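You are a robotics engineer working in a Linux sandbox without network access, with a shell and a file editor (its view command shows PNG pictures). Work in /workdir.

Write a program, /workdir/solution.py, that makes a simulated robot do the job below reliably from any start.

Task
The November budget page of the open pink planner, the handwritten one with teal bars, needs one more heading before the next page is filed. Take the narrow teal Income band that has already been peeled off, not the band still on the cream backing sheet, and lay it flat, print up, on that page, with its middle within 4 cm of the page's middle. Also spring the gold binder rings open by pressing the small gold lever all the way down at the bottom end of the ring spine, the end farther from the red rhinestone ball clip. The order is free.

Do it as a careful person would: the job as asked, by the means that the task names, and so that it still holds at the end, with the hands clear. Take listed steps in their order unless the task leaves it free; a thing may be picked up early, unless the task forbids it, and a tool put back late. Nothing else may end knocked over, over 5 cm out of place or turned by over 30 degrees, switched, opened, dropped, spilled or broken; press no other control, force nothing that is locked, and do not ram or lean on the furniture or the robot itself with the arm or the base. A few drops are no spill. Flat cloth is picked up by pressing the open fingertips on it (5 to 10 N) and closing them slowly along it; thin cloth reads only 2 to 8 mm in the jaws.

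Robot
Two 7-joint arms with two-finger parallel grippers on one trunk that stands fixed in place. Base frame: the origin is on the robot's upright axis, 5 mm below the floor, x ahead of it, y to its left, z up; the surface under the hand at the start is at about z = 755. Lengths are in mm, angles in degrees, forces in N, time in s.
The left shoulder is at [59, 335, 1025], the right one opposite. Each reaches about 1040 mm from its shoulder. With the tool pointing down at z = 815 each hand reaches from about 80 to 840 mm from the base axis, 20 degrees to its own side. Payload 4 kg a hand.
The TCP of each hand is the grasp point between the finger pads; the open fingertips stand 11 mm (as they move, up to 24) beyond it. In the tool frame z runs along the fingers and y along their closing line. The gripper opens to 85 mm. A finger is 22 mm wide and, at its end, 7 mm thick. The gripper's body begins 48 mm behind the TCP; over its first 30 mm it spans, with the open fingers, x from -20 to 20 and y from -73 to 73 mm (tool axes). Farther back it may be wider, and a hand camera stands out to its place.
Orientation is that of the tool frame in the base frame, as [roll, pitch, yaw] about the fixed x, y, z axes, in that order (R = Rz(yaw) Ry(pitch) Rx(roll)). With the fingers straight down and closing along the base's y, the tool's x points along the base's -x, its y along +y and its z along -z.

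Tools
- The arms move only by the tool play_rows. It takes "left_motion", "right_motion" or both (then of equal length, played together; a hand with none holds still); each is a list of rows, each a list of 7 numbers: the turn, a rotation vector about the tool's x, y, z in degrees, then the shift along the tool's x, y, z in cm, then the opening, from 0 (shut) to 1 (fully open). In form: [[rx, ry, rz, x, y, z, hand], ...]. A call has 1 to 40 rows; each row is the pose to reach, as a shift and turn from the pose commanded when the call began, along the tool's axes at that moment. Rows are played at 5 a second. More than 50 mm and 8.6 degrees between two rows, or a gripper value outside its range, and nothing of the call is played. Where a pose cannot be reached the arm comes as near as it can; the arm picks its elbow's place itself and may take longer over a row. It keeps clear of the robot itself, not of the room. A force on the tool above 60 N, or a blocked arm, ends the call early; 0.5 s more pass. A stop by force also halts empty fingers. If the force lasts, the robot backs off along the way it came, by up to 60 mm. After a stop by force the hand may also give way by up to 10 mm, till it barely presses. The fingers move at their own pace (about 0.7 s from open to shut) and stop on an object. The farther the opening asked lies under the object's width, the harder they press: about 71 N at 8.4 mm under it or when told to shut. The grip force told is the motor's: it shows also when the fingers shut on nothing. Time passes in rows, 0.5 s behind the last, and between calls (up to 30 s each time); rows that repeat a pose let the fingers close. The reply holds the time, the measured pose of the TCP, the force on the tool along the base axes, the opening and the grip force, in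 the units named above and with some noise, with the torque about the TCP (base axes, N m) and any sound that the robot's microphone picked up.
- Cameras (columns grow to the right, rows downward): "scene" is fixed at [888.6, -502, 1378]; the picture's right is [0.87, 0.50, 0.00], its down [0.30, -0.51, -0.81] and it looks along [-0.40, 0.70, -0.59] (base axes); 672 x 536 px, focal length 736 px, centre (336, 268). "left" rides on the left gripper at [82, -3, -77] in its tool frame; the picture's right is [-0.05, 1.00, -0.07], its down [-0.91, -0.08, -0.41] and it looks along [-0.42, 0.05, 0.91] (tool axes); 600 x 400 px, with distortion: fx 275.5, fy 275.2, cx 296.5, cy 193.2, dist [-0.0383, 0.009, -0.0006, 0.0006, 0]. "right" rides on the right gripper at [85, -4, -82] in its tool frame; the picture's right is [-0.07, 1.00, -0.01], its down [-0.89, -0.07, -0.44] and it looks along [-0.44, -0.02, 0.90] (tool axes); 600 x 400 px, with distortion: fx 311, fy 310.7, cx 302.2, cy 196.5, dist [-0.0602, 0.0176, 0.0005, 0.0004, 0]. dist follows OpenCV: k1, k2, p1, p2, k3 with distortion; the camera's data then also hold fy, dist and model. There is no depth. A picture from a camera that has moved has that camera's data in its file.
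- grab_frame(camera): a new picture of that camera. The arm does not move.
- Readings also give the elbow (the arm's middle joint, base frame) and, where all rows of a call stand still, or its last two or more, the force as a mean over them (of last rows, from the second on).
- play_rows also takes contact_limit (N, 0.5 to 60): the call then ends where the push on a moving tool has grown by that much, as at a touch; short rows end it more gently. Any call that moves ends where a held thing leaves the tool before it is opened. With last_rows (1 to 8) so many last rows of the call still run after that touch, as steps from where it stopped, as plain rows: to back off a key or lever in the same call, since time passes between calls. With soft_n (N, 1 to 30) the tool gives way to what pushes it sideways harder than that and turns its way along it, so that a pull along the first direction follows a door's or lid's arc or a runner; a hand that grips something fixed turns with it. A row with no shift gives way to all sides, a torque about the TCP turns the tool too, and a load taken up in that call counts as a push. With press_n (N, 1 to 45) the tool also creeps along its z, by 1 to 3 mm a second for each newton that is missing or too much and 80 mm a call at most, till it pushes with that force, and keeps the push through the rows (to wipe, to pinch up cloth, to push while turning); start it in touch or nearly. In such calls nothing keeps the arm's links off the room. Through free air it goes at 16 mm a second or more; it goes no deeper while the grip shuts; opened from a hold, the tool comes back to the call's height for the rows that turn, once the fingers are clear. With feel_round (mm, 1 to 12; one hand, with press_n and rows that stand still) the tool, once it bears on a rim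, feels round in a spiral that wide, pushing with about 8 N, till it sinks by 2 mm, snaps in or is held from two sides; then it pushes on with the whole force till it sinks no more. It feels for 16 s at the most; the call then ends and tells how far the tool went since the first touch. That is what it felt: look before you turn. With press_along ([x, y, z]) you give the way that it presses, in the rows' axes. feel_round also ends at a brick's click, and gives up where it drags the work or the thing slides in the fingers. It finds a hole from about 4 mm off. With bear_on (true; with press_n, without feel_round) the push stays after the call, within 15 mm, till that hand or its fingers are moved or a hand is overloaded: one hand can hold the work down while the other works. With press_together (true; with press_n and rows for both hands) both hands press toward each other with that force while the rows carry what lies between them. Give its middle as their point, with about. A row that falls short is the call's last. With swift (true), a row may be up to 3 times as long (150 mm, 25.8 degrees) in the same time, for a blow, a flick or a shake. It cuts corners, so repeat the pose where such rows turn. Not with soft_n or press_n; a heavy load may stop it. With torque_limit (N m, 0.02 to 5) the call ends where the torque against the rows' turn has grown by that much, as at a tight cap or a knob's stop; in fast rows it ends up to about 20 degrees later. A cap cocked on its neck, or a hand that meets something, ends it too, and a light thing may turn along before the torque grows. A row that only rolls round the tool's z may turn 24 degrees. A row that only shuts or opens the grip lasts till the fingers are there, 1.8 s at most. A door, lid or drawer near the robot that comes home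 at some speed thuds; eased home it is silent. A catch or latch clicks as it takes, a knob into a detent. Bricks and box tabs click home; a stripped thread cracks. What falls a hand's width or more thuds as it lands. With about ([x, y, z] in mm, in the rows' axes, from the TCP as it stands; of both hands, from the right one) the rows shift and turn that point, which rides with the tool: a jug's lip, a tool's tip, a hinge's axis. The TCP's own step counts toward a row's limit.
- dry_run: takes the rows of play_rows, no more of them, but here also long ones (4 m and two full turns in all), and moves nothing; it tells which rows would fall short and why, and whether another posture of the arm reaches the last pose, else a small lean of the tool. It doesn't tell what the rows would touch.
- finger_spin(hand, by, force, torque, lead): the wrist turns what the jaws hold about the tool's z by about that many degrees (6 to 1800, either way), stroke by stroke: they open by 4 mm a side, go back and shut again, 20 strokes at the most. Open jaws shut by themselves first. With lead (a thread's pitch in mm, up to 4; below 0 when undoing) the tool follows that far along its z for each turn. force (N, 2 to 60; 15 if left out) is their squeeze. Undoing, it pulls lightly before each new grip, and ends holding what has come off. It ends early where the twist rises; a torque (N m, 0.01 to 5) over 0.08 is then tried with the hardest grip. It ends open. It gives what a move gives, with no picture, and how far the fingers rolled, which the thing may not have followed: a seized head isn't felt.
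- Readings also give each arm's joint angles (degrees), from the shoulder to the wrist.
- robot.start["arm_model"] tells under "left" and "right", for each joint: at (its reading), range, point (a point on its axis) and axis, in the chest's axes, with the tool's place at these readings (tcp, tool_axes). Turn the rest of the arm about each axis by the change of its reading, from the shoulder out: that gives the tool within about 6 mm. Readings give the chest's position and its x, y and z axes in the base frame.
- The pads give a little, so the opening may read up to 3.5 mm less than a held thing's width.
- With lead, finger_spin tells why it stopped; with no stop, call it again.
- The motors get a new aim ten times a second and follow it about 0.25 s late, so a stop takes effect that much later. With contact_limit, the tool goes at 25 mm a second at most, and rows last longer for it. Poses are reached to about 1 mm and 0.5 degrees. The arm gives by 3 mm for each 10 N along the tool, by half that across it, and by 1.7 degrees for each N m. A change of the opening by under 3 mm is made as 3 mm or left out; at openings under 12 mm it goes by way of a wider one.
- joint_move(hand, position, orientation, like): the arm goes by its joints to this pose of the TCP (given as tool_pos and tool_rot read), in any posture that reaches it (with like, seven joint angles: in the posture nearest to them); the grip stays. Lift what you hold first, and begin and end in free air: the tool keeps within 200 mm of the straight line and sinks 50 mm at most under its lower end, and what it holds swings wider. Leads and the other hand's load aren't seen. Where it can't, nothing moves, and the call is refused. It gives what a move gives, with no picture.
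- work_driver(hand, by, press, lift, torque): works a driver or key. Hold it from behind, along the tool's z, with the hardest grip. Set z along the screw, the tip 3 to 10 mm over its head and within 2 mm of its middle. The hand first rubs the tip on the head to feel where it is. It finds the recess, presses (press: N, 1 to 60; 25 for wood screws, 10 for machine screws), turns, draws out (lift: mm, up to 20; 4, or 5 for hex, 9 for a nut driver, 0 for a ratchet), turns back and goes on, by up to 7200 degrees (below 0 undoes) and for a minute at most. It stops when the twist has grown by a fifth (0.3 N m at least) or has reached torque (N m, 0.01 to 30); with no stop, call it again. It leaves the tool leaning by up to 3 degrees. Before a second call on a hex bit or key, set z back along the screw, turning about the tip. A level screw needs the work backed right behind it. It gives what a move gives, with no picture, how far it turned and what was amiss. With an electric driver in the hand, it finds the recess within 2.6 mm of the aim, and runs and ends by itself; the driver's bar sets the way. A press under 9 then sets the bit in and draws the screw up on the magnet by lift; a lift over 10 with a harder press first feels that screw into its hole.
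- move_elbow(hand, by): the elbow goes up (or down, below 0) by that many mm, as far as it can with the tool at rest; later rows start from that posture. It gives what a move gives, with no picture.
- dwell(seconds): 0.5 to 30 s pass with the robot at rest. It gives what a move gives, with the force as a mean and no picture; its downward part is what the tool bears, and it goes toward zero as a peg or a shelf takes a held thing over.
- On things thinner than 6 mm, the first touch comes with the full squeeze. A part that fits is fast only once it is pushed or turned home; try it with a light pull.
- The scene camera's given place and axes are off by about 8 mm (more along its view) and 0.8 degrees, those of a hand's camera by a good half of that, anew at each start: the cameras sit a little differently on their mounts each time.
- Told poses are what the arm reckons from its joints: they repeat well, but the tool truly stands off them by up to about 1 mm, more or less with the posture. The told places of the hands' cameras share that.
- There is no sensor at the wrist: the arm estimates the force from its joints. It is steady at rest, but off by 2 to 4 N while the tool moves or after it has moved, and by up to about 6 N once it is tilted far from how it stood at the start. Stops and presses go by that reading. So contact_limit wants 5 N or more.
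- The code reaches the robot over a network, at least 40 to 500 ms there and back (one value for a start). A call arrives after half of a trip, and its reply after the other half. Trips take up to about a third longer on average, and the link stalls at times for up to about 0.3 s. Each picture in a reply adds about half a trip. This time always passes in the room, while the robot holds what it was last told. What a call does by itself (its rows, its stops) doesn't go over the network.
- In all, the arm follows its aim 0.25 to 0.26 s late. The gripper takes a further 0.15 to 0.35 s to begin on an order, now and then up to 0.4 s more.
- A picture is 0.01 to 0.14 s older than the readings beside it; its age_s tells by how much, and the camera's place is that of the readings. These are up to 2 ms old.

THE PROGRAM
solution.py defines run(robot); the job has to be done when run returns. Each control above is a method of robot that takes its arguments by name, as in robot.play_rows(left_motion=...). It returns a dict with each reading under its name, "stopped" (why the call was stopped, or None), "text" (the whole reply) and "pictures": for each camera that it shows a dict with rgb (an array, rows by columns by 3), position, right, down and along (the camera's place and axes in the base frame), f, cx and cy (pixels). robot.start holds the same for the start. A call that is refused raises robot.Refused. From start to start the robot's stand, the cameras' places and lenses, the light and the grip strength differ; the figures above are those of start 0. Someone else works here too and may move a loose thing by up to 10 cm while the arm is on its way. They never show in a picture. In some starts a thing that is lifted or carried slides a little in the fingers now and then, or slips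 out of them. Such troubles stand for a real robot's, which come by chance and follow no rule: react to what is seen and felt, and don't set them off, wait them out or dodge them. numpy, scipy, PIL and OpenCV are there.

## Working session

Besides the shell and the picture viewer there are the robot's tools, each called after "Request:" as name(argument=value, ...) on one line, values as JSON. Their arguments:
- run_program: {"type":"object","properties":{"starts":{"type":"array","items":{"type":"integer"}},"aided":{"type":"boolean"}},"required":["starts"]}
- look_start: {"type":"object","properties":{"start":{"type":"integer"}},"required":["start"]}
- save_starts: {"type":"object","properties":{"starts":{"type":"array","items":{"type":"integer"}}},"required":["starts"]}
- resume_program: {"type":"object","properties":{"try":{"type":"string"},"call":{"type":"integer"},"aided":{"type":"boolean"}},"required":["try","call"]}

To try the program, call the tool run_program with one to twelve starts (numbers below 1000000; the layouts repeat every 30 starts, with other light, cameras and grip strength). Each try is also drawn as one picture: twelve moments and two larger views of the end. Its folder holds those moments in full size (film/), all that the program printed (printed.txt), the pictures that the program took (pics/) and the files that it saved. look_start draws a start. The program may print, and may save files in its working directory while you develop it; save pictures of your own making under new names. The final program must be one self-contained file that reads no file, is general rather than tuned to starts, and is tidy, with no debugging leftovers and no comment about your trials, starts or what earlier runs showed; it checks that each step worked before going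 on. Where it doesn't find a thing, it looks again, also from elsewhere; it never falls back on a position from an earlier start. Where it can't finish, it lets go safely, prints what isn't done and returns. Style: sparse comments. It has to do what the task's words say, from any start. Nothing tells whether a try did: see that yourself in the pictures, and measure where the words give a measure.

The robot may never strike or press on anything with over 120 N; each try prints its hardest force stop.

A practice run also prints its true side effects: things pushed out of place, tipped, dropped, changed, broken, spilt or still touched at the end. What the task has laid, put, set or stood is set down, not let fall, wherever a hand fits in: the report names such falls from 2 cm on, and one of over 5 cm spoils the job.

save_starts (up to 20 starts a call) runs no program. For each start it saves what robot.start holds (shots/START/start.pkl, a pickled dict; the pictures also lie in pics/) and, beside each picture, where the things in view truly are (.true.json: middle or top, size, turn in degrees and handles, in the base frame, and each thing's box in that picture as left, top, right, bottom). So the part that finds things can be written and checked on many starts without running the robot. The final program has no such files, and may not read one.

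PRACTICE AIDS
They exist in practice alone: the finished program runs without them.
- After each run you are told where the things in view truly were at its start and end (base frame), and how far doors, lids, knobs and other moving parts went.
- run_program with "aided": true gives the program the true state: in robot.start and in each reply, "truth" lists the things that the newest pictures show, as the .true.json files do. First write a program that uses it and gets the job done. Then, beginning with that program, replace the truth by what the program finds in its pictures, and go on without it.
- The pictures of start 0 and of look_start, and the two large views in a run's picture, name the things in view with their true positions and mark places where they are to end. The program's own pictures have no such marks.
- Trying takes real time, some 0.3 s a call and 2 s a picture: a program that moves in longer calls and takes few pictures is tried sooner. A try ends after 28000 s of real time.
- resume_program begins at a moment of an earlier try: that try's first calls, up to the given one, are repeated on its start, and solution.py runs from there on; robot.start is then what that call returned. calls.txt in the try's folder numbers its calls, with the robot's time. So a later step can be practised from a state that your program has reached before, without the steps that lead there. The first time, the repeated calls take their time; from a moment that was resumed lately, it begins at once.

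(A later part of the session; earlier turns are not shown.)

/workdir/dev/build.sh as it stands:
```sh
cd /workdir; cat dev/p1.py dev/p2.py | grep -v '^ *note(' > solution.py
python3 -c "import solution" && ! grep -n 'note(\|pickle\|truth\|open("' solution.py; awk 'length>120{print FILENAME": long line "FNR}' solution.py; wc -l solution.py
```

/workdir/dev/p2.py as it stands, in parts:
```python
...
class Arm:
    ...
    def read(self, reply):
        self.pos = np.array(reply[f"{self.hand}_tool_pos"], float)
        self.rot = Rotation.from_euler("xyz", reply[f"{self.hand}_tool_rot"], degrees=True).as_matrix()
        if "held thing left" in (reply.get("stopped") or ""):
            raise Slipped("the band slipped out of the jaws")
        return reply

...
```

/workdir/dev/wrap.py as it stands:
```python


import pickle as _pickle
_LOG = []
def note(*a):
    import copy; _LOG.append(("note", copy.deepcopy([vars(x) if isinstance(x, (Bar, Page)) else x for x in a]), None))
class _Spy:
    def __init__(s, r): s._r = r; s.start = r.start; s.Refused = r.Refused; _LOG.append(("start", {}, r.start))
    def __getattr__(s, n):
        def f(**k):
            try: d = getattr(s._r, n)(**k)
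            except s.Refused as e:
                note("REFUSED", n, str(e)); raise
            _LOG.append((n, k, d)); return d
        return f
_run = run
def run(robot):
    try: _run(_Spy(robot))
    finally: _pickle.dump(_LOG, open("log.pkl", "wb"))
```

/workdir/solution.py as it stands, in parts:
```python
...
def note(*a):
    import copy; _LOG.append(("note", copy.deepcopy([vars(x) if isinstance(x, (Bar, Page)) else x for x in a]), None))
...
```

```bash
cd /workdir && cat dev/p2.py
```

```text
def see_strip(picture, near, within=70):
    """The whole narrow teal strip closest to `near`, taken to lie at that height."""
    strips = [bar for bar in find_strips(TopView(picture, near, within + 70))
              if bar.whole and bar.length > 100 and gap(bar.centre, near) < within]
    return min(strips, key=lambda bar: gap(bar.centre, near), default=None)


@dataclass
class Page:
    """The November page, known by its wide foot bar and the ring lever beside that bar."""
    foot: np.ndarray      # the bar's ends: at the spine, at the outer edge
    lever: np.ndarray

    @property
    def outward(self):
        return heading(yaw_of(self.foot[1] - self.foot[0]))

    @property
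    def upward(self):
        side = np.cross(UP, self.outward)
        return side if side @ (self.foot[0] - self.lever) > 0 else -side

    @property
    def middle(self):
        return self.foot.mean(0) + gap(*self.foot) * (0.625 * self.upward + 0.05 * self.outward)

    def points(self):
        return np.vstack([self.foot, self.lever])

    def locate(self, points):
        """Outward and upward from the foot bar's centre, in lengths of that bar."""
        return [(points - self.foot.mean(0)) @ axis / gap(*self.foot) for axis in (self.outward, self.upward)]

    def covers(self, points):
        (u, v), (mid_u, mid_v) = self.locate(points), self.locate(self.middle)
        return (abs(u - mid_u) < 0.57) & (abs(v - mid_v) < 0.87)

    def moved_to(self, bar):
        foot = bar.ends(self.outward)
        turn = turn_about(UP, yaw_of(foot[1] - foot[0]) - yaw_of(self.outward))
        return Page(foot, foot[0] + turn @ (self.lever - self.foot[0]))


def see_lever(picture, near, within):
    view = TopView(picture, near, within + 20, 0.25)
    knobs = [points.mean(0) for points in view.blobs(view.gold(), 35, 7, 4.5)
             if np.ptp(points, axis=0).max() < 24]
    return min((knob for knob in knobs if gap(knob, near) < within), key=lambda knob: gap(knob, near), default=None)


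def foot_bars(picture, near):
    return [bar for bar in TopView(picture, near, 220).bars()
            if is_wide_bar(bar) and bar.whole and 3.6 < bar.length / bar.width < 5]


def see_page(picture, near):
    """The page whose foot bar lies near `near`. The lever is the gold knob off one of the bar's corners."""
    for bar in foot_bars(picture, near):
        for foot in (bar.ends(), bar.ends()[::-1]):
            outward = unit(foot[1] - foot[0])
            for side in (np.cross(UP, outward), np.cross(outward, UP)):
                lever = see_lever(picture, foot[0] + bar.length * (0.25 * side - 0.11 * outward) - 3 * UP, 10)
                if lever is not None:
                    return Page(foot, lever)
    return None


def rings_open(picture, lever, upward):
    """True where no gold arches cross the spine any more, above the pressed lever near `lever`."""
    lever = see_lever(picture, lever, 15)
    if lever is None:
        return False
    line = lever + (LEVER_TRAVEL + 10) * UP + np.arange(15, 85, 0.5)[:, None] * upward
    _, g, b = picture.colours(line[None])[0].T
    note("arches", float(np.percentile(g - b, 95) - np.median(g - b)), 0)
    return np.percentile(g - b, 95) - np.median(g - b) < 0.08


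def see_held(picture, tool_pos, tool_rot, ends):
    """The band's ends (held, free) in the tool's axes, from the part that sticks out of the jaws."""
    guess = tool_pos + ends @ tool_rot.T
    found = []
    for strip in find_strips(TopView(picture, guess.mean(0), 110)):
        inner, free = (picture.slide(strip.ends(guess[1] - guess[0]), tool_pos, tool_rot[:, 1]) - tool_pos) @ tool_rot
        if gap(inner, [-FINGER_WIDTH / 2, 0, GRASP_DEPTH]) < 30:
            found.append(np.array([free + gap(*ends) * unit(inner - free), free]))
    return min(found, key=lambda seen: gap(seen, ends), default=None)


def see_laid(picture, page, band, least_share=0.03):
    """Where the band best covers the teal that is not the page's own print. Its back is white and does not show."""
    view = TopView(picture, page.middle, 170, 1.0)
    u, v = page.locate(view.points)
    blank = (u > -0.7) & (v < 0.92) & ((abs(u) > 0.515) | (abs(v) > 0.13))
    fit = np.where(view.teal(), blank, -0.5)
    on_page = page.covers(view.points)
    offsets = np.stack(np.mgrid[-75:76, -75:76], -1)
    best, found = least_share * band.length * band.width, None
    for axis in map(heading, range(180)):
        shape = (abs(offsets @ axis[:2]) < band.length / 2) & (abs(offsets @ np.cross(UP, axis)[:2]) < band.width / 2)
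        scores = cv2.filter2D(fit, -1, shape.astype(float)) * on_page
        if scores.max() > best:
            best, found = scores.max(), Bar(view.points.reshape(-1, 3)[scores.argmax()], axis, band.length, band.width)
    note("score", best)
    return found


def triangulate(sightings):
    """Points seen in several pictures of one camera; refines that camera's mount along with them.

    Gives None where the pictures disagree, as when the thing was moved in between.
    """
    sightings = [(picture, picture.project(points), points) for picture, points in sightings]
    while len(sightings) >= 4:
        mount, guess = sightings[-1][0].mount, sightings[-1][2]

        def misses(x):
            return np.array([picture.project(x[6:].reshape(-1, 3), x[:6]) - pixels
                             for picture, pixels, _ in sightings])

        def residuals(x):
            return np.r_[misses(x).ravel() / 0.6, x[:6] / np.repeat([0.4, 4.0], 3)]

        x = least_squares(residuals, np.r_[mount, guess.ravel()]).x
        worst = np.linalg.norm(misses(x), axis=2).max(1)
        note("tri", x[:6], x[6:], worst)
        if worst.max() < 2.5:
            mount[:] = x[:6]
            return x[6:].reshape(-1, 3)
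        del sightings[worst.argmax()]
    return None


# ---------------------------------------------------------------- motion

class Trouble(Exception):
    """A step did not work out."""


class Slipped(Trouble):
    """The band left the shut jaws."""


class Arm:
    def __init__(self, robot, hand):
        self.robot, self.hand = robot, hand
        self.mount = np.zeros(6)
        self.read(robot.start)
        self.grip = min(robot.start[f"{hand}_grip_width"] / FULL_OPENING, 1.0)
        self.shoulder = np.add(robot.start["chest position"], robot.start["arm_model"][hand]["point"][1])
        place, axes = Picture(robot.start["pictures"][hand], self.mount).pose()
        self.eye = self.rot.T @ (place - self.pos)
        self.sight = self.rot.T @ axes @ unit([0, -0.18, 1])    # a line of sight clear of the fingers

    def read(self, reply):
        self.pos = np.array(reply[f"{self.hand}_tool_pos"], float)
        self.rot = Rotation.from_euler("xyz", reply[f"{self.hand}_tool_rot"], degrees=True).as_matrix()
        if "held thing left" in (reply.get("stopped") or ""):
            raise Slipped("the band slipped out of the jaws")
        return reply

    def is_at(self, pos, rot):
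        return gap(pos, self.pos) < 5 and Rotation.from_matrix(rot.T @ self.rot).magnitude() < np.radians(2.5)

    def move(self, pos=None, rot=None, grip=None, step=35.0, rest=0, **options):
        """Go in a straight line, `step` mm a row."""
        shift = np.zeros(3) if pos is None else self.rot.T @ (pos - self.pos)
        turn = np.zeros(3) if rot is None else Rotation.from_matrix(self.rot.T @ rot).as_rotvec(degrees=True)
        self.grip = self.grip if grip is None else grip
        count = int(np.clip(np.ceil(max(np.linalg.norm(shift) / step, np.linalg.norm(turn) / 7.5)), 1, 40 - rest))
        rows = [np.r_[turn * k / count, shift * k / count / 10, self.grip].tolist() for k in range(1, count + 1)]
        return self.read(self.robot.play_rows(**{f"{self.hand}_motion": rows + rows[-1:] * rest}, **options))

    def repose(self, pos, rot, posture):
        """Go through free air into the posture nearest to the given joint angles."""
        try:
            self.read(self.robot.joint_move(
                hand=self.hand, position=pos.tolist(), like=[float(angle) for angle in posture],
                orientation=Rotation.from_matrix(rot).as_euler("xyz", degrees=True).tolist()))
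        except self.robot.Refused as why:
            note("refused", str(why))
            self.move(pos, rot)

    def reach(self, pos, rot, **options):
        """Move through free air, changing posture if the straight way falls short."""
        self.move(pos, rot, **options)
        if not self.is_at(pos, rot):
            self.repose(pos, rot, EASY_POSTURE)
        if not self.is_at(pos, rot):
            raise Trouble(f"the {self.hand} hand cannot reach {np.rint(pos)}")

    def touch_down(self, pos, rot):
        """Lower the tool till it touches, as it should at about pos."""
        for limit in (6, 9, 12):
            self.move(pos - 10 * UP, rot, step=1.5, contact_limit=limit)
            note("down", self.pos - pos)
            if gap(self.pos[:2], pos[:2]) < 10 and abs(self.pos[2] - pos[2]) < 7:
                return
            self.move(self.pos + 3 * UP)
        raise Trouble("the fingers do not get down to the page")

    def look(self):
        return Picture(self.robot.grab_frame(camera=self.hand)["pictures"][self.hand], self.mount)

    def face(self, target, distance, pitch, roll, swing=0.0, repose=False):
        """Aim the hand's camera at target, turned by `swing` off the line from the shoulder."""
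        rot = tool_frame(yaw_of(target - self.shoulder) + swing, pitch, roll)
        pos = target - rot @ (self.eye + distance * self.sight)
        if repose:
            twist = roll - 90 if self.hand == "left" else 90 - roll
            self.repose(pos, rot, EASY_POSTURE[:6] + [twist])
        self.move(pos, rot, grip=1.0)


# ---------------------------------------------------------------- the job

@dataclass
class Pinch:
    """The tool's pose at the rim, and the band's ends (held, free) in the tool's axes."""
    pos: np.ndarray
    rot: np.ndarray
    ends: np.ndarray


def overhang(band, rim, radius):
    """How much of the band's left end level fingers can reach across without touching the mug."""
    behind = max((rim - band.centre) @ np.cross(band.axis, UP) - (FINGERTIP - GRASP_DEPTH), 0)
    return float((band.ends()[1] - rim) @ band.axis - np.sqrt(max(radius ** 2 - behind ** 2, 0)))


def plan_pinch(band, room):
    free, end = band.ends()
    forward = np.cross(band.axis, UP)
    rot = tool_frame(yaw_of(forward), 0)
    pos = end - min(room - FINGER_WIDTH / 2 - 6, 16) * band.axis - GRASP_DEPTH * forward
    return Pinch(pos + 1.5 * UP, rot, (np.array([end, free]) - pos) @ rot)


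def plan_laying(page, ends):
    """The tool's pose with its fingertips on the page and the band level over the page's middle."""
    x, _, z = ends[0] - ends[1]
    skew = np.clip(np.degrees(np.arctan2(z, x)), -25, 25)
    rot = tool_frame(yaw_of(page.upward), LAY_PITCH) @ turn_about([0, 1, 0], skew)
    pos = page.middle - 2 * page.upward - rot @ ends.mean(0)
    pos[2] = page.middle[2] + abs(rot[2]) @ [FINGER_WIDTH / 2, FINGER_THICKNESS, FINGERTIP]
    return pos, rot


class Job:
    def __init__(self, robot):
        self.robot = robot
        self.left, self.right = Arm(robot, "left"), Arm(robot, "right")
        self.first_pictures = [Picture(data, np.zeros(6)) for data in robot.start["pictures"].values()]
        self.page = None
        self.band = None       # as it last lay on the rim
        self.pinch = None      # set while the right jaws may hold the band

    def search(self, arm, known, hints, measure, what):
        """Follow up hints from the first pictures, then from new ones taken from elsewhere."""
        def looks():
            yield known or hints(self.first_pictures)
            yield hints([Picture(self.robot.grab_frame(camera="scene")["pictures"]["scene"], np.zeros(6)), arm.look()])
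            for x, y in SEARCH_SPOTS:
                arm.face(np.array([x, y, TABLE_Z]), 400, 65, 90)
                yield hints([arm.look()])

        for places in looks():
            found = measure(places[0]) if places else None
            if found:
                return found
        raise Trouble(f"{what} was not found")

    def park(self, arm):
        """Lift the hand and take it to its own side."""
        arm.move(arm.pos + UP * max(TABLE_Z + 250 - arm.pos[2], 0))
        side = np.sign(arm.shoulder[1])
        arm.move(np.array([520, 330 * side, TABLE_Z + 270]), tool_frame(0, 70, 90 + 60 * side), grip=1.0)

    def measure_page(self, near):
        arm, sightings = self.right, []
        arm.face(near, 320, 60, -40)
        for view in [None, (240, 70, -30), (230, 55, 30, -20), (220, 68, 100), (240, 60, 170, 15)]:
            if view:
                arm.face(0.7 * near + 0.3 * page.lever, *view)
            picture = arm.look()
            seen = see_page(picture, near)
            if seen:
                page, near = seen, seen.foot.mean(0)
                sightings.append((picture, page.points()))
            elif not sightings:
                return None
        points = triangulate(sightings)
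        return None if points is None else Page(points[:2], points[2])

    def find_page(self, arm, measure):
        known = [self.page.foot.mean(0)] if self.page else []
        self.page = self.search(arm, known, page_hints, measure, "the November page")
        return self.page

    def open_rings(self):
        arm, presses = self.right, 0
        for _ in range(6):
            page = self.find_page(arm, self.measure_page)
            note("page", page.lever, page.middle)
            # The fingertips' far edge goes just past the lever's middle, short of the pages.
            rot = tool_frame(yaw_of(page.upward), PRESS_PITCH)
            touch = page.lever + 2 * page.upward - rot @ [0, FINGER_THICKNESS, FINGERTIP]
            hover = touch + 60 * UP - 15 * page.upward
            arm.reach(hover, rot, grip=0.0)
            picture = arm.look()
            if see_lever(picture, page.lever, 2.5) is None:
                continue
            if presses and rings_open(picture, page.lever, page.upward):
                return
            if presses == len(PRESS_FORCES):
                break
            if not arm.move(touch + 9 * UP, rot, step=5, contact_limit=10)["stopped"]:
                arm.move(touch - 22 * UP, rot, step=1.2, contact_limit=PRESS_FORCES[presses])
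                presses += 1
            arm.move(hover, rot, step=15)
            if presses and rings_open(arm.look(), page.lever - LEVER_TRAVEL * UP, page.upward):
                return
        raise Trouble("the rings did not spring open")

    def measure_band(self, near):
        """The band on the mug's rim, with its axis to the left, and its overhang."""
        arm, sightings = self.left, []
        arm.face(near, 310, 70, 210, repose=True)
        for view in [None, (210, 75, 200), (200, 60, 120, 20), (200, 80, 20), (290, 52, 90, -45)]:
            if view:
                arm.face(near, *view)
            picture = arm.look()
            seen = see_strip(picture, near, 60 if sightings else 130)
            if seen:
                toward = sightings[0][1][1] - sightings[0][1][0] if sightings else None
                near, width = seen.centre, seen.width
                sightings.append((picture, seen.ends(toward)))
            elif not sightings:
                return None
        ends = triangulate(sightings)
        if ends is None:
            return None
        right_end, left_end = sorted(ends, key=lambda end: end[1])
        band = Bar(ends.mean(0), heading(yaw_of(left_end - right_end)), gap(*ends), width)
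        rim, radius, score = find_rim([picture for picture, _ in sightings], band.centre)
        note("band", band.centre, yaw_of(band.axis), band.length, rim, radius, overhang(band, rim, radius), score)
        on_mug = score > 0.6 and band.centre[2] > self.page.middle[2] + 45
        return (band, overhang(band, rim, radius)) if on_mug else None

    def band_in_place(self, band):
        seen = see_strip(self.left.look(), band.centre)
        return seen is not None and abs(seen.ends(band.axis) - band.ends()).max() < 3

    def holding(self, ends):
        """The band's ends in the right tool's axes, or None if it shows from neither of two places."""
        held = see_held(self.left.look(), self.right.pos, self.right.rot, ends)
        if held is None:
            self.left.move(self.left.pos + [40, 0, 40])
            held = see_held(self.left.look(), self.right.pos, self.right.rot, ends)
        note("held", ends, held)
        return held

    def slide_out(self, band, by):
        """Push the band lengthwise by its right end till its left end sticks out far enough."""
        arm, rot = self.left, tool_frame(yaw_of(-band.axis), 90)
        touch = band.ends()[0] - 5 * UP - FINGER_THICKNESS * band.axis + FINGERTIP * UP
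        arm.reach(touch - 8 * band.axis + 45 * UP, rot, grip=0.0)
        if not arm.move(touch - 8 * band.axis, rot, step=5, contact_limit=8)["stopped"]:
            arm.move(touch + by * band.axis, rot, step=2, contact_limit=8)
            arm.move(arm.pos - 5 * band.axis, rot)
        arm.move(arm.pos + 150 * UP, rot)

    def take_band(self):
        """Pinch the end that overhangs the mug by its faces, and lift it."""
        arm = self.right
        for _ in range(5):
            self.park(arm)
            known = [self.band.centre] if self.band else []
            band, room = self.search(self.left, known, band_hints, self.measure_band, "the peeled band")
            self.band = band
            if room < 15:
                self.slide_out(band, 28 - room)
                continue
            pinch = plan_pinch(band, room)
            ready = pinch.pos - 50 * pinch.rot[:, 2]
            arm.repose(ready + 120 * UP - 60 * pinch.rot[:, 0], tool_frame(yaw_of(pinch.rot[:, 2]), 20), LEVEL_POSTURE)
            arm.move(ready + 60 * UP, pinch.rot, grip=PINCH_OPENING)
            if self.band_in_place(band):
                arm.move(ready, pinch.rot, step=15)
                if self.band_in_place(band) and self.lift(pinch):
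                    return
                arm.move(ready, pinch.rot, step=8)
                arm.move(ready + 60 * UP, pinch.rot, step=15)
            self.park(self.left)
        raise Trouble("the band could not be taken")

    def lift(self, pinch):
        arm = self.right
        arm.move(pinch.pos, pinch.rot, step=8, contact_limit=10)
        if not arm.is_at(pinch.pos, pinch.rot):
            return False
        arm.move(grip=0.0, rest=2)
        self.pinch = pinch
        arm.move(pinch.pos + 40 * UP, pinch.rot, step=10)
        held = self.holding(pinch.ends)
        # A band left on the rim shows, too, but by parallax its free end seems much nearer.
        if held is None or abs(held[1, 0] - pinch.ends[1, 0]) > 12:
            self.put_back()
            return False
        pinch.ends = held
        return True

    def put_back(self):
        """Open the jaws only down at the rim, so that a band in them cannot fall."""
        arm, pinch = self.right, self.pinch
        if gap(arm.pos, pinch.pos) > 50:
            arm.move(np.r_[arm.pos[:2], pinch.pos[2] + CARRY_HEIGHT])
            arm.move(pinch.pos + CARRY_HEIGHT * UP, pinch.rot)
        arm.move(pinch.pos, pinch.rot, step=8, contact_limit=10)
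        arm.move(grip=PINCH_OPENING, rest=2)
        self.pinch = None
        arm.move(arm.pos - 50 * pinch.rot[:, 2], step=8)

    def look_across(self, foot):
        """A picture of the page from beyond its outer edge, where the right arm is not in the way."""
        target = foot + 45 * self.page.upward + 30 * UP
        self.left.face(target, 340, 45, 90, yaw_of(-self.page.outward) - yaw_of(target - self.left.shoulder))
        return self.left.look()

    def watch_page(self, near):
        """The page as it lies now."""
        near = np.r_[near[:2], self.page.middle[2]]
        bars = foot_bars(self.look_across(near), near)
        return self.page.moved_to(min(bars, key=lambda bar: gap(bar.centre, near))) if bars else None

    def carry_band(self):
        """Bring the band level before the page."""
        arm, pinch = self.right, self.pinch
        self.find_page(self.left, self.watch_page)
        arm.move(pinch.pos + CARRY_HEIGHT * UP, step=20)
        for _ in range(4):
            pos, rot = plan_laying(self.page, pinch.ends)
            arm.reach(pos + 120 * UP - 110 * self.page.upward, rot)
            self.find_page(self.left, self.watch_page)
            held = self.holding(pinch.ends)
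            if held is not None:
                pinch.ends = held
            if gap(plan_laying(self.page, pinch.ends)[0], pos) < 10:
                return
        raise Trouble("the band or the page keeps shifting")

    def lay_band(self):
        """Lower the fingertips onto the page, let the band slide off them, and draw back."""
        arm, page = self.right, self.page
        pos, rot = plan_laying(page, self.pinch.ends)
        arm.move(pos + 25 * UP - 45 * page.upward, rot, step=20)
        arm.move(pos + 14 * UP, rot, step=15)
        arm.touch_down(pos, rot)
        low = arm.pos + 3 * UP
        arm.move(low)
        arm.move(grip=LAY_OPENING, rest=3)
        self.pinch = None
        corner = [-FINGER_WIDTH / 2, -FINGER_THICKNESS - LAY_OPENING * FULL_OPENING / 2, FINGERTIP]
        # Leaning presses the free end on the page, which peels a clinging band off the lower pad.
        for lean in (6, 12):
            leaning = turn_about(page.upward, lean) @ rot
            arm.move(low + (rot - leaning) @ corner, leaning, step=8, rest=1)
            arm.move(arm.pos - 25 * page.upward + 5 * UP, step=5)
            arm.move(pos + 120 * UP - 110 * page.upward, rot)
            if see_laid(self.left.look(), page, self.band):
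                return

    def push(self, start, shift):
        """Sweep the page with a finger's narrow side, which stands upright even on a slanted tool."""
        way = unit(shift)
        arm, forward = max(((arm, side * np.cross(UP, way)) for arm in (self.left, self.right) for side in (-1, 1)),
                           key=lambda choice: choice[1] @ unit(start - choice[0].shoulder))
        slant = tool_frame(yaw_of(forward), LAY_PITCH)
        lean = turn_about(np.cross(UP, way), 3)    # onto the leading corner
        pos = start - lean @ (FINGER_WIDTH / 2 * way + slant @ [0, 1 - FINGER_THICKNESS, FINGERTIP])
        self.park(self.left if arm is self.right else self.right)
        arm.reach(pos + 120 * UP, lean @ slant, grip=0.0)
        arm.move(pos + 14 * UP, lean @ slant, step=20)
        arm.touch_down(pos, lean @ slant)
        arm.move(arm.pos + shift, step=2, press_n=SWEEP_FORCE, press_along=(-arm.rot[2]).tolist())
        arm.move(arm.pos + 15 * UP - 3 * way, step=5)
        self.park(arm)

    def centre_band(self):
        """Push a band that came down elsewhere on the page to the middle: crosswise, or a little aslant."""
        page = self.page
        for _ in range(6):
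            band = see_laid(self.look_across(page.foot.mean(0)), page, self.band)
            note("fallen", band, page.middle)
            if band is None:
                return
            along = band.axis * ((page.middle - band.centre) @ band.axis)
            across = page.middle - band.centre - along
            if np.linalg.norm(across) < 12:
                return
            shift = capped(across + capped(along, 0.4 * np.linalg.norm(across)), 40)
            start = band.centre - (band.width / 2 + 5) * unit(shift)
            if not page.covers(start):
                raise Trouble("the band lies too close to the page's edge to be pushed")
            self.push(start, shift + 5 * unit(shift))

    def band_on_page(self):
        page = self.find_page(self.left, self.watch_page)
        band = see_laid(self.left.look(), page, self.band, 0.3)
        if band is None:
            self.park(self.right)
            self.left.face(page.middle, 260, 70, 90)
            band = see_laid(self.left.look(), page, self.band, 0.3)
        note("laid", band)
        return band is not None and gap(band.centre, page.middle) < 35

    def place_band(self):
        if self.page is None:
            raise Trouble("the November page was not found")
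        for _ in range(3):
            try:
                self.take_band()
                self.carry_band()
                self.lay_band()
            except Slipped as what:
                print(f"Noticed: {what}")
                self.pinch = None
                self.park(self.right)
            self.centre_band()
            if self.band_on_page():
                return
            self.park(self.left)
        raise Trouble("it did not come to lie there")

    def clear_hands(self):
        self.park(self.left)
        try:
            if self.pinch:
                self.put_back()
        finally:
            self.park(self.right)


def run(robot):
    job = Job(robot)
    for step, what in [(job.open_rings, "opening the rings"), (job.place_band, "laying the band on the page"),
                       (job.clear_hands, "clearing the hands")]:
        try:
            step()
        except (Trouble, robot.Refused) as why:
            print(f"Not done: {what} ({why})")
        else:
            print(f"Done: {what}")
```

```bash
cd /workdir && (cat dev/p1.py dev/p2.py dev/wrap.py dev/inject.py; echo 'def PICK(rng): return 4,rng.uniform(0.25,0.9)') > solution.py && python3 -c "import solution" && cat dev/t9.py
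```

```text
from u import *
from show import extra
ims=[]
for r in sorted(glob.glob(f'/workdir/runs/{sys.argv[1]}')):
    L=pickle.load(open(r+'/log.pkl','rb'));print('==',r[14:]);last=None
    for n,k,d in L:
        if n=='grab_frame':last=d
        elif n=='note':
            if k[0] in('fallen','laid'):
                b=k[1];t=[(t['centre'],t['yaw'],t['tilt']) for t in last.get('truth',[]) if 'band' in t['name']][:1]
                print(' ',k[0],b and (F(b['centre']),round(yaw_of(b['axis'])%180-180),round(b['length']),round(b['width'])),t)
                if k[0]=='fallen':
                    i=list(last['pictures'].values())[0]['rgb'][40:300,120:420,::-1].copy();cv2.putText(i,r.split('start')[1],(5,20),0,.6,(0,0,255),2);ims.append(i)
        elif n!='start':
            for e in extra(d):
                if 'changed by as much' not in e and 'click' not in e:print('   !',e[:110])
if ims:mont(ims,6,'a.png',1)
```

Request:
run_program(starts=[14,17,9,3], aided=true)

```text
start 14: the program ran to its end; ended at 136 s after 81 calls; force stops 0; side effects: none; picture: runs/029_start14/film.png
truly, at the start (base frame, mm): header band sticker middle [455.0, 50.0, 836.0], turned -93.0 degrees; november page face top [754.0, 55.0, 762.0], turned -62.0 degrees; near ring lever middle [697.0, -69.0, 758.0], turned to 0.0 degrees (shut 0.0, open 27.0); header band sticker middle [537.0, -124.0, 747.0], turned -89.0 degrees; header backing sheet middle [547.0, -124.0, 747.0], turned -89.0 degrees; washi tape roll middle [585.0, -341.0, 756.0], turned -112.0 degrees; washi tape roll middle [554.0, -383.0, 756.0], turned -62.0 degrees; equals key middle [531.0, 285.0, 762.0], slid to -0.0 (shut 0.0, open 2.0); plus key middle [552.0, 281.0, 762.0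], slid to -0.0 (shut 0.0, open 2.0); point key middle [536.0, 308.0, 762.0], slid to -0.0 (shut 0.0, open 2.0); patterned tray middle [592.0, -379.0, 753.0], turned -81.0 degrees; three key middle [557.0, 304.0, 762.0], slid to -0.0 (shut 0.0, open 2.0); minus key middle [574.0, 276.0, 762.0], slid to -0.0 (shut 0.0, open 2.0); double zero key middle [541.0, 331.0, 762.0], slid to -0.0 (shut 0.0, open 2.0); six key middle [578.0, 299.0, 762.0], slid to -0.0 (shut 0.0, open 2.0); two key middle [562.0, 327.0, 762.0], slid to -0.0 (shut 0.0, open 2.0)
truly, at the end (base frame, mm): header band sticker middle [753.0, 60.0, 762.0], turned -48.0 degrees; november page face top [754.0, 55.0, 762.0], turned -62.0 degrees; near ring lever middle [696.0, -69.0, 754.0], turned to 27.0 degrees (shut 0.0, open 27.0); equals key middle [531.0, 285.0, 762.0], slid to -0.0 (shut 0.0, open 2.0); plus key middle [552.0, 281.0, 762.0], slid to -0.0 (shut 0.0, open 2.0); minus key middle [574.0, 276.0, 762.0], slid to -0.0 (shut 0.0, open 2.0); washi tape roll middle [554.0, -383.0, 756.0], turned -62.0 degrees; washi tape roll middle [585.0, -341.0, 756.0], turned -112.0 degrees; times key middle [595.0, 272.0, 762.0], slid to -0.0 (shut 0.0, open 2.0); calculator middle [599.0, 307.0, 754.0], turned -101.0 degrees; patterned tray middle [592.0, -379.0, 753.0], turned -81.0 degrees; divide key middle [616.0, 268.0, 762.0], slid to -0.0 (shut 0.0, open 2.0); washi tape roll middle [593.0, -418.0, 755.0], turned -12.0 degrees; washi tape roll middle [630.0, -381.0, 756.0], turned 38.0 degrees; header band sticker middle [537.0, -124.0, 747.0], turned -89.0 degrees; header backing sheet middle [547.0, -124.0, 747.0], turned -89.0 degrees
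truly, parts that move: near ring lever turns from 0 (shut) to 27 (open) degrees: 0 at the start, 0 to 27 on the way, 27 at the end; equals key slides from 0 (shut) to 2 (open) mm: -0 at the start, -0 to -0 on the way, -0 at the end; plus key slides from 0 (shut) to 2 (open) mm: -0 at the start, -0 to -0 on the way, -0 at the end; point key slides from 0 (shut) to 2 (open) mm: -0 at the start, -0 to -0 on the way, -0 at the end; three key slides from 0 (shut) to 2 (open) mm: -0 at the start, -0 to -0 on the way, -0 at the end; minus key slides from 0 (shut) to 2 (open) mm: -0 at the start, -0 to -0 on the way, -0 at the end; double zero key slides from 0 (shut) to 2 (open) mm: -0 at the start, -0 to -0 on the way, -0 at the end; six key slides from 0 (shut) to 2 (open) mm: -0 at the start, -0 to -0 on the way, -0 at the end
Done: opening the rings
injected 4 0.84
Noticed: the band slipped out of the jaws
Done: laying the band on the page
Done: clearing the hands

start 17: the program ran to its end; ended at 225 s after 103 calls; force stops 0; side effects: none; picture: runs/029_start17/film.png
truly, at the start (base frame, mm): header band sticker middle [528.0, 61.0, 851.0], turned -95.0 degrees; november page face top [826.0, 57.0, 775.0], turned -64.0 degrees; near ring lever middle [765.0, -66.0, 770.0], turned to 0.0 degrees (shut 0.0, open 27.0); mug middle [526.0, 34.0, 805.0], turned -95.0 degrees; zero key middle [684.0, 318.0, 774.0], slid to -0.0 (shut 0.0, open 2.0); double zero key middle [700.0, 301.0, 774.0], slid to -0.0 (shut 0.0, open 2.0); point key middle [716.0, 284.0, 774.0], slid to -0.0 (shut 0.0, open 2.0); one key middle [699.0, 333.0, 774.0], slid to -0.0 (shut 0.0, open 2.0); two key middle [715.0, 316.0, 774.0], slid to -0.0 (shut 0.0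, open 2.0); equals key middle [732.0, 267.0, 774.0], slid to -0.0 (shut 0.0, open 2.0); three key middle [732.0, 299.0, 774.0], slid to -0.0 (shut 0.0, open 2.0); four key middle [715.0, 348.0, 774.0], slid to -0.0 (shut 0.0, open 2.0); five key middle [731.0, 331.0, 774.0], slid to -0.0 (shut 0.0, open 2.0); header band sticker middle [604.0, -116.0, 760.0], turned -91.0 degrees; plus key middle [748.0, 282.0, 774.0], slid to -0.0 (shut 0.0, open 2.0); header backing sheet middle [614.0, -116.0, 759.0], turned -91.0 degrees
truly, at the end (base frame, mm): header band sticker middle [828.0, 58.0, 775.0], turned -65.0 degrees; november page face top [827.0, 57.0, 775.0], turned -64.0 degrees; near ring lever middle [765.0, -66.0, 766.0], turned to 27.0 degrees (shut 0.0, open 27.0); washi tape roll middle [627.0, -344.0, 769.0], turned -70.0 degrees; washi tape roll middle [669.0, -303.0, 769.0], turned -120.0 degrees; patterned tray middle [670.0, -345.0, 766.0], turned -89.0 degrees; zero key middle [684.0, 318.0, 774.0], slid to -0.0 (shut 0.0, open 2.0); washi tape roll middle [666.0, -388.0, 768.0], turned -20.0 degrees; one key middle [699.0, 333.0, 774.0], slid to -0.0 (shut 0.0, open 2.0); double zero key middle [700.0, 301.0, 774.0], slid to -0.0 (shut 0.0, open 2.0); four key middle [715.0, 348.0, 774.0], slid to -0.0 (shut 0.0, open 2.0); two key middle [715.0, 316.0, 774.0], slid to -0.0 (shut 0.0, open 2.0); washi tape roll middle [712.0, -353.0, 768.0], turned 30.0 degrees; point key middle [716.0, 284.0, 774.0], slid to -0.0 (shut 0.0, open 2.0); five key middle [731.0, 331.0, 774.0], slid to -0.0 (shut 0.0, open 2.0); seven key middle [730.0, 363.0, 774.0], slid to -0.0 (shut 0.0, open 2.0)
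truly, parts that move: near ring lever turns from 0 (shut) to 27 (open) degrees: 0 at the start, 0 to 27 on the way, 27 at the end; zero key slides from 0 (shut) to 2 (open) mm: -0 at the start, -0 to -0 on the way, -0 at the end; double zero key slides from 0 (shut) to 2 (open) mm: -0 at the start, -0 to -0 on the way, -0 at the end; point key slides from 0 (shut) to 2 (open) mm: -0 at the start, -0 to -0 on the way, -0 at the end; one key slides from 0 (shut) to 2 (open) mm: -0 at the start, -0 to -0 on the way, -0 at the end; two key slides from 0 (shut) to 2 (open) mm: -0 at the start, -0 to -0 on the way, -0 at the end; equals key slides from 0 (shut) to 2 (open) mm: -0 at the start, -0 to -0 on the way, -0 at the end; three key slides from 0 (shut) to 2 (open) mm: -0 at the start, -0 to -0 on the way, -0 at the end
Done: opening the rings
injected 4 0.32
Noticed: the band slipped out of the jaws
Done: laying the band on the page
Done: clearing the hands

start 9: the program ran to its end; ended at 155 s after 81 calls; force stops 0; side effects: none; picture: runs/029_start9/film.png
truly, at the start (base frame, mm): header band sticker middle [420.0, 78.0, 834.0], turned -90.0 degrees; november page face top [718.0, 97.0, 762.0], turned -59.0 degrees; near ring lever middle [666.0, -31.0, 757.0], turned to 0.0 degrees (shut 0.0, open 27.0); divide key middle [554.0, 359.0, 761.0], slid to -0.0 (shut 0.0, open 2.0); times key middle [533.0, 365.0, 761.0], slid to -0.0 (shut 0.0, open 2.0); minus key middle [513.0, 371.0, 761.0], slid to -0.0 (shut 0.0, open 2.0); percent key middle [561.0, 382.0, 761.0], slid to -0.0 (shut 0.0, open 2.0); nine key middle [540.0, 388.0, 761.0], slid to -0.0 (shut 0.0, open 2.0); plus key middle [492.0, 377.0, 761.0], slid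 to -0.0 (shut 0.0, open 2.0); six key middle [519.0, 394.0, 761.0], slid to -0.0 (shut 0.0, open 2.0); three key middle [499.0, 400.0, 761.0], slid to -0.0 (shut 0.0, open 2.0); off key middle [567.0, 404.0, 761.0], slid to -0.0 (shut 0.0, open 2.0); eight key middle [546.0, 410.0, 761.0], slid to -0.0 (shut 0.0, open 2.0); equals key middle [471.0, 383.0, 761.0], slid to -0.0 (shut 0.0, open 2.0); five key middle [526.0, 416.0, 761.0], slid to -0.0 (shut 0.0, open 2.0); calculator middle [541.0, 400.0, 753.0], turned -106.0 degrees
truly, at the end (base frame, mm): header band sticker middle [706.0, 94.0, 761.0], turned -52.0 degrees; november page face top [718.0, 97.0, 761.0], turned -59.0 degrees; near ring lever middle [665.0, -31.0, 753.0], turned to 27.0 degrees (shut 0.0, open 27.0); times key middle [533.0, 365.0, 761.0], slid to -0.0 (shut 0.0, open 2.0); minus key middle [513.0, 371.0, 761.0], slid to -0.0 (shut 0.0, open 2.0); divide key middle [554.0, 359.0, 761.0], slid to -0.0 (shut 0.0, open 2.0); plus key middle [492.0, 377.0, 761.0], slid to -0.0 (shut 0.0, open 2.0); nine key middle [540.0, 388.0, 761.0], slid to -0.0 (shut 0.0, open 2.0); six key middle [519.0, 394.0, 761.0], slid to -0.0 (shut 0.0, open 2.0); percent key middle [561.0, 382.0, 761.0], slid to -0.0 (shut 0.0, open 2.0); equals key middle [471.0, 383.0, 761.0], slid to -0.0 (shut 0.0, open 2.0); three key middle [499.0, 400.0, 761.0], slid to -0.0 (shut 0.0, open 2.0); eight key middle [546.0, 410.0, 761.0], slid to -0.0 (shut 0.0, open 2.0); five key middle [526.0, 416.0, 761.0], slid to -0.0 (shut 0.0, open 2.0); point key middle [478.0, 406.0, 761.0], slid to -0.0 (shut 0.0, open 2.0); washi tape roll middle [581.0, -338.0, 755.0], turned -50.0 degrees
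truly, parts that move: near ring lever turns from 0 (shut) to 27 (open) degrees: 0 at the start, 0 to 27 on the way, 27 at the end; divide key slides from 0 (shut) to 2 (open) mm: -0 at the start, -0 to -0 on the way, -0 at the end; times key slides from 0 (shut) to 2 (open) mm: -0 at the start, -0 to -0 on the way, -0 at the end; minus key slides from 0 (shut) to 2 (open) mm: -0 at the start, -0 to -0 on the way, -0 at the end; percent key slides from 0 (shut) to 2 (open) mm: -0 at the start, -0 to -0 on the way, -0 at the end; nine key slides from 0 (shut) to 2 (open) mm: -0 at the start, -0 to -0 on the way, -0 at the end; plus key slides from 0 (shut) to 2 (open) mm: -0 at the start, -0 to -0 on the way, -0 at the end; six key slides from 0 (shut) to 2 (open) mm: -0 at the start, -0 to -0 on the way, -0 at the end
Done: opening the rings
injected 4 0.4
Noticed: the band slipped out of the jaws
Done: laying the band on the page
Done: clearing the hands

start 3: the program ran to its end; ended at 189 s after 92 calls; force stops 0; side effects: none; picture: runs/029_start3/film.png
truly, at the start (base frame, mm): header band sticker middle [428.0, 84.0, 846.0], turned -92.0 degrees; november page face top [726.0, 93.0, 772.0], turned -61.0 degrees; near ring lever middle [670.0, -32.0, 767.0], turned to 0.0 degrees (shut 0.0, open 27.0); minus key middle [516.0, 343.0, 771.0], slid to -0.0 (shut 0.0, open 2.0); times key middle [527.0, 325.0, 771.0], slid to -0.0 (shut 0.0, open 2.0); plus key middle [505.0, 362.0, 771.0], slid to -0.0 (shut 0.0, open 2.0); divide key middle [538.0, 307.0, 771.0], slid to -0.0 (shut 0.0, open 2.0); equals key middle [493.0, 380.0, 771.0], slid to -0.0 (shut 0.0, open 2.0); six key middle [536.0, 356.0, 771.0], slid to -0.0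 (shut 0.0, open 2.0); nine key middle [547.0, 338.0, 771.0], slid to -0.0 (shut 0.0, open 2.0); header band sticker middle [511.0, -89.0, 757.0], turned -88.0 degrees; header backing sheet middle [521.0, -89.0, 757.0], turned -88.0 degrees; three key middle [525.0, 374.0, 771.0], slid to -0.0 (shut 0.0, open 2.0); percent key middle [558.0, 319.0, 771.0], slid to -0.0 (shut 0.0, open 2.0); point key middle [513.0, 392.0, 771.0], slid to -0.0 (shut 0.0, open 2.0); five key middle [556.0, 368.0, 771.0], slid to -0.0 (shut 0.0, open 2.0)
truly, at the end (base frame, mm): header band sticker middle [727.0, 92.0, 772.0], turned -69.0 degrees; november page face top [726.0, 93.0, 772.0], turned -61.0 degrees; near ring lever middle [670.0, -33.0, 763.0], turned to 27.0 degrees (shut 0.0, open 27.0); times key middle [527.0, 325.0, 771.0], slid to -0.0 (shut 0.0, open 2.0); minus key middle [516.0, 343.0, 771.0], slid to -0.0 (shut 0.0, open 2.0); nine key middle [547.0, 338.0, 771.0], slid to -0.0 (shut 0.0, open 2.0); divide key middle [538.0, 307.0, 771.0], slid to -0.0 (shut 0.0, open 2.0); six key middle [536.0, 356.0, 771.0], slid to -0.0 (shut 0.0, open 2.0); plus key middle [505.0, 362.0, 771.0], slid to -0.0 (shut 0.0, open 2.0); percent key middle [558.0, 319.0, 771.0], slid to -0.0 (shut 0.0, open 2.0); three key middle [525.0, 374.0, 771.0], slid to -0.0 (shut 0.0, open 2.0); eight key middle [567.0, 350.0, 771.0], slid to -0.0 (shut 0.0, open 2.0); five key middle [556.0, 368.0, 771.0], slid to -0.0 (shut 0.0, open 2.0); off key middle [578.0, 332.0, 771.0], slid to -0.0 (shut 0.0, open 2.0); equals key middle [493.0, 380.0, 771.0], slid to -0.0 (shut 0.0, open 2.0); two key middle [545.0, 386.0, 771.0], slid to -0.0 (shut 0.0, open 2.0)
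truly, parts that move: near ring lever turns from 0 (shut) to 27 (open) degrees: 0 at the start, 0 to 27 on the way, 27 at the end; minus key slides from 0 (shut) to 2 (open) mm: -0 at the start, -0 to -0 on the way, -0 at the end; times key slides from 0 (shut) to 2 (open) mm: -0 at the start, -0 to -0 on the way, -0 at the end; plus key slides from 0 (shut) to 2 (open) mm: -0 at the start, -0 to -0 on the way, -0 at the end; divide key slides from 0 (shut) to 2 (open) mm: -0 at the start, -0 to -0 on the way, -0 at the end; equals key slides from 0 (shut) to 2 (open) mm: -0 at the start, -0 to -0 on the way, -0 at the end; six key slides from 0 (shut) to 2 (open) mm: -0 at the start, -0 to -0 on the way, -0 at the end; nine key slides from 0 (shut) to 2 (open) mm: -0 at the start, -0 to -0 on the way, -0 at the end
Done: opening the rings
injected 4 0.34
Noticed: the band slipped out of the jaws
Done: laying the band on the page
Done: clearing the hands
```

```bash
cd /workdir && sh dev/build.sh && grep -n 'inject\|PICK\|_Spy\|as why' solution.py; python3 -m pyflakes solution.py 2>&1 | head; ls runs | tail -8
```

```text
812 solution.py
446:        except self.robot.Refused as why:
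809:        except (Trouble, robot.Refused) as why:
python3.13: No module named pyflakes
027_start21
028_start19
028_start21
028_start345014
029_start14
029_start17
029_start3
029_start9
```

```bash
cd /workdir && python3 - <<'E'
s=open('dev/p2.py').read()
old='''        except self.robot.Refused as why:
            note("refused", str(why))
'''
assert s.count(old)==1
open('dev/p2.py','w').write(s.replace(old,'        except self.robot.Refused:\n'))
E
sh dev/build.sh
python3 - <<'E'
import ast,re
src=open('/workdir/solution.py').read();t=ast.parse(src)
for n in ast.walk(t):
    if isinstance(n,(ast.FunctionDef,ast.ClassDef)) and len(re.findall(r'\b'+n.name+r'\b',src))<2: print('unused def',n.name)
    if isinstance(n,ast.FunctionDef):
        st={x.id for x in ast.walk(n) if isinstance(x,ast.Name) and isinstance(x.ctx,ast.Store)}|{a.arg for a in n.args.args}
        ld={x.id for x in ast.walk(n) if isinstance(x,ast.Name) and isinstance(x.ctx,ast.Load)}
        if st-ld-{'_','self'}: print(n.name,st-ld-{'_','self'})
for n in t.body:
    if isinstance(n,ast.Assign) and len(re.findall(r'\b'+n.targets[0].id+r'\b',src))<2: print('unused const',n.targets[0].id)
import random,os
used={int(d.split('start')[1].split('_')[0]) for d in os.listdir('/workdir/runs') if 'start' in d}
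random.seed();L=list(range(30));random.shuffle(L)
out=[random.randrange(1000,33000)*30+l for l in L]
print([x for x in out if x not in used]);print(L)
E
grep -n '#' solution.py; md5sum solution.py; cp solution.py dev/final_v2.py
```

```text
812 solution.py
[955252, 693519, 509837, 634916, 688413, 387413, 109634, 344391, 836465, 112590, 742201, 36394, 162205, 301061, 532926, 45528, 260840, 251857, 875110, 684989, 376832, 524923, 302866, 422442, 828114, 982575, 385588, 851397, 796519, 106088]
[22, 9, 17, 26, 3, 23, 14, 21, 5, 0, 1, 4, 25, 11, 6, 18, 20, 7, 10, 29, 2, 13, 16, 12, 24, 15, 28, 27, 19, 8]
10:TABLE_Z = 755.0        # rough, only for first looks and parking
11:FINGERTIP = 22.5       # shut fingertips beyond the TCP
14:GRASP_DEPTH = 12.0     # the band's centre line beyond the TCP
18:CARRY_HEIGHT = 115.0   # over the rim, for the gripper's body to clear the mug
60:# ---------------------------------------------------------------- vision
280:    foot: np.ndarray      # the bar's ends: at the spine, at the outer edge
400:# ---------------------------------------------------------------- motion
419:        self.sight = self.rot.T @ axes @ unit([0, -0.18, 1])    # a line of sight clear of the fingers
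479:# ---------------------------------------------------------------- the job
519:        self.band = None       # as it last lay on the rim
520:        self.pinch = None      # set while the right jaws may hold the band
568:            # The fingertips' far edge goes just past the lever's middle, short of the pages.
667:        # A band left on the rim shows, too, but by parallax its free end seems much nearer.
725:        # Leaning presses the free end on the page, which peels a clinging band off the lower pad.
740:        lean = turn_about(np.cross(UP, way), 3)    # onto the leading corner
cf67c617c9d4a215b0ef9ff6e5368619  solution.py
```

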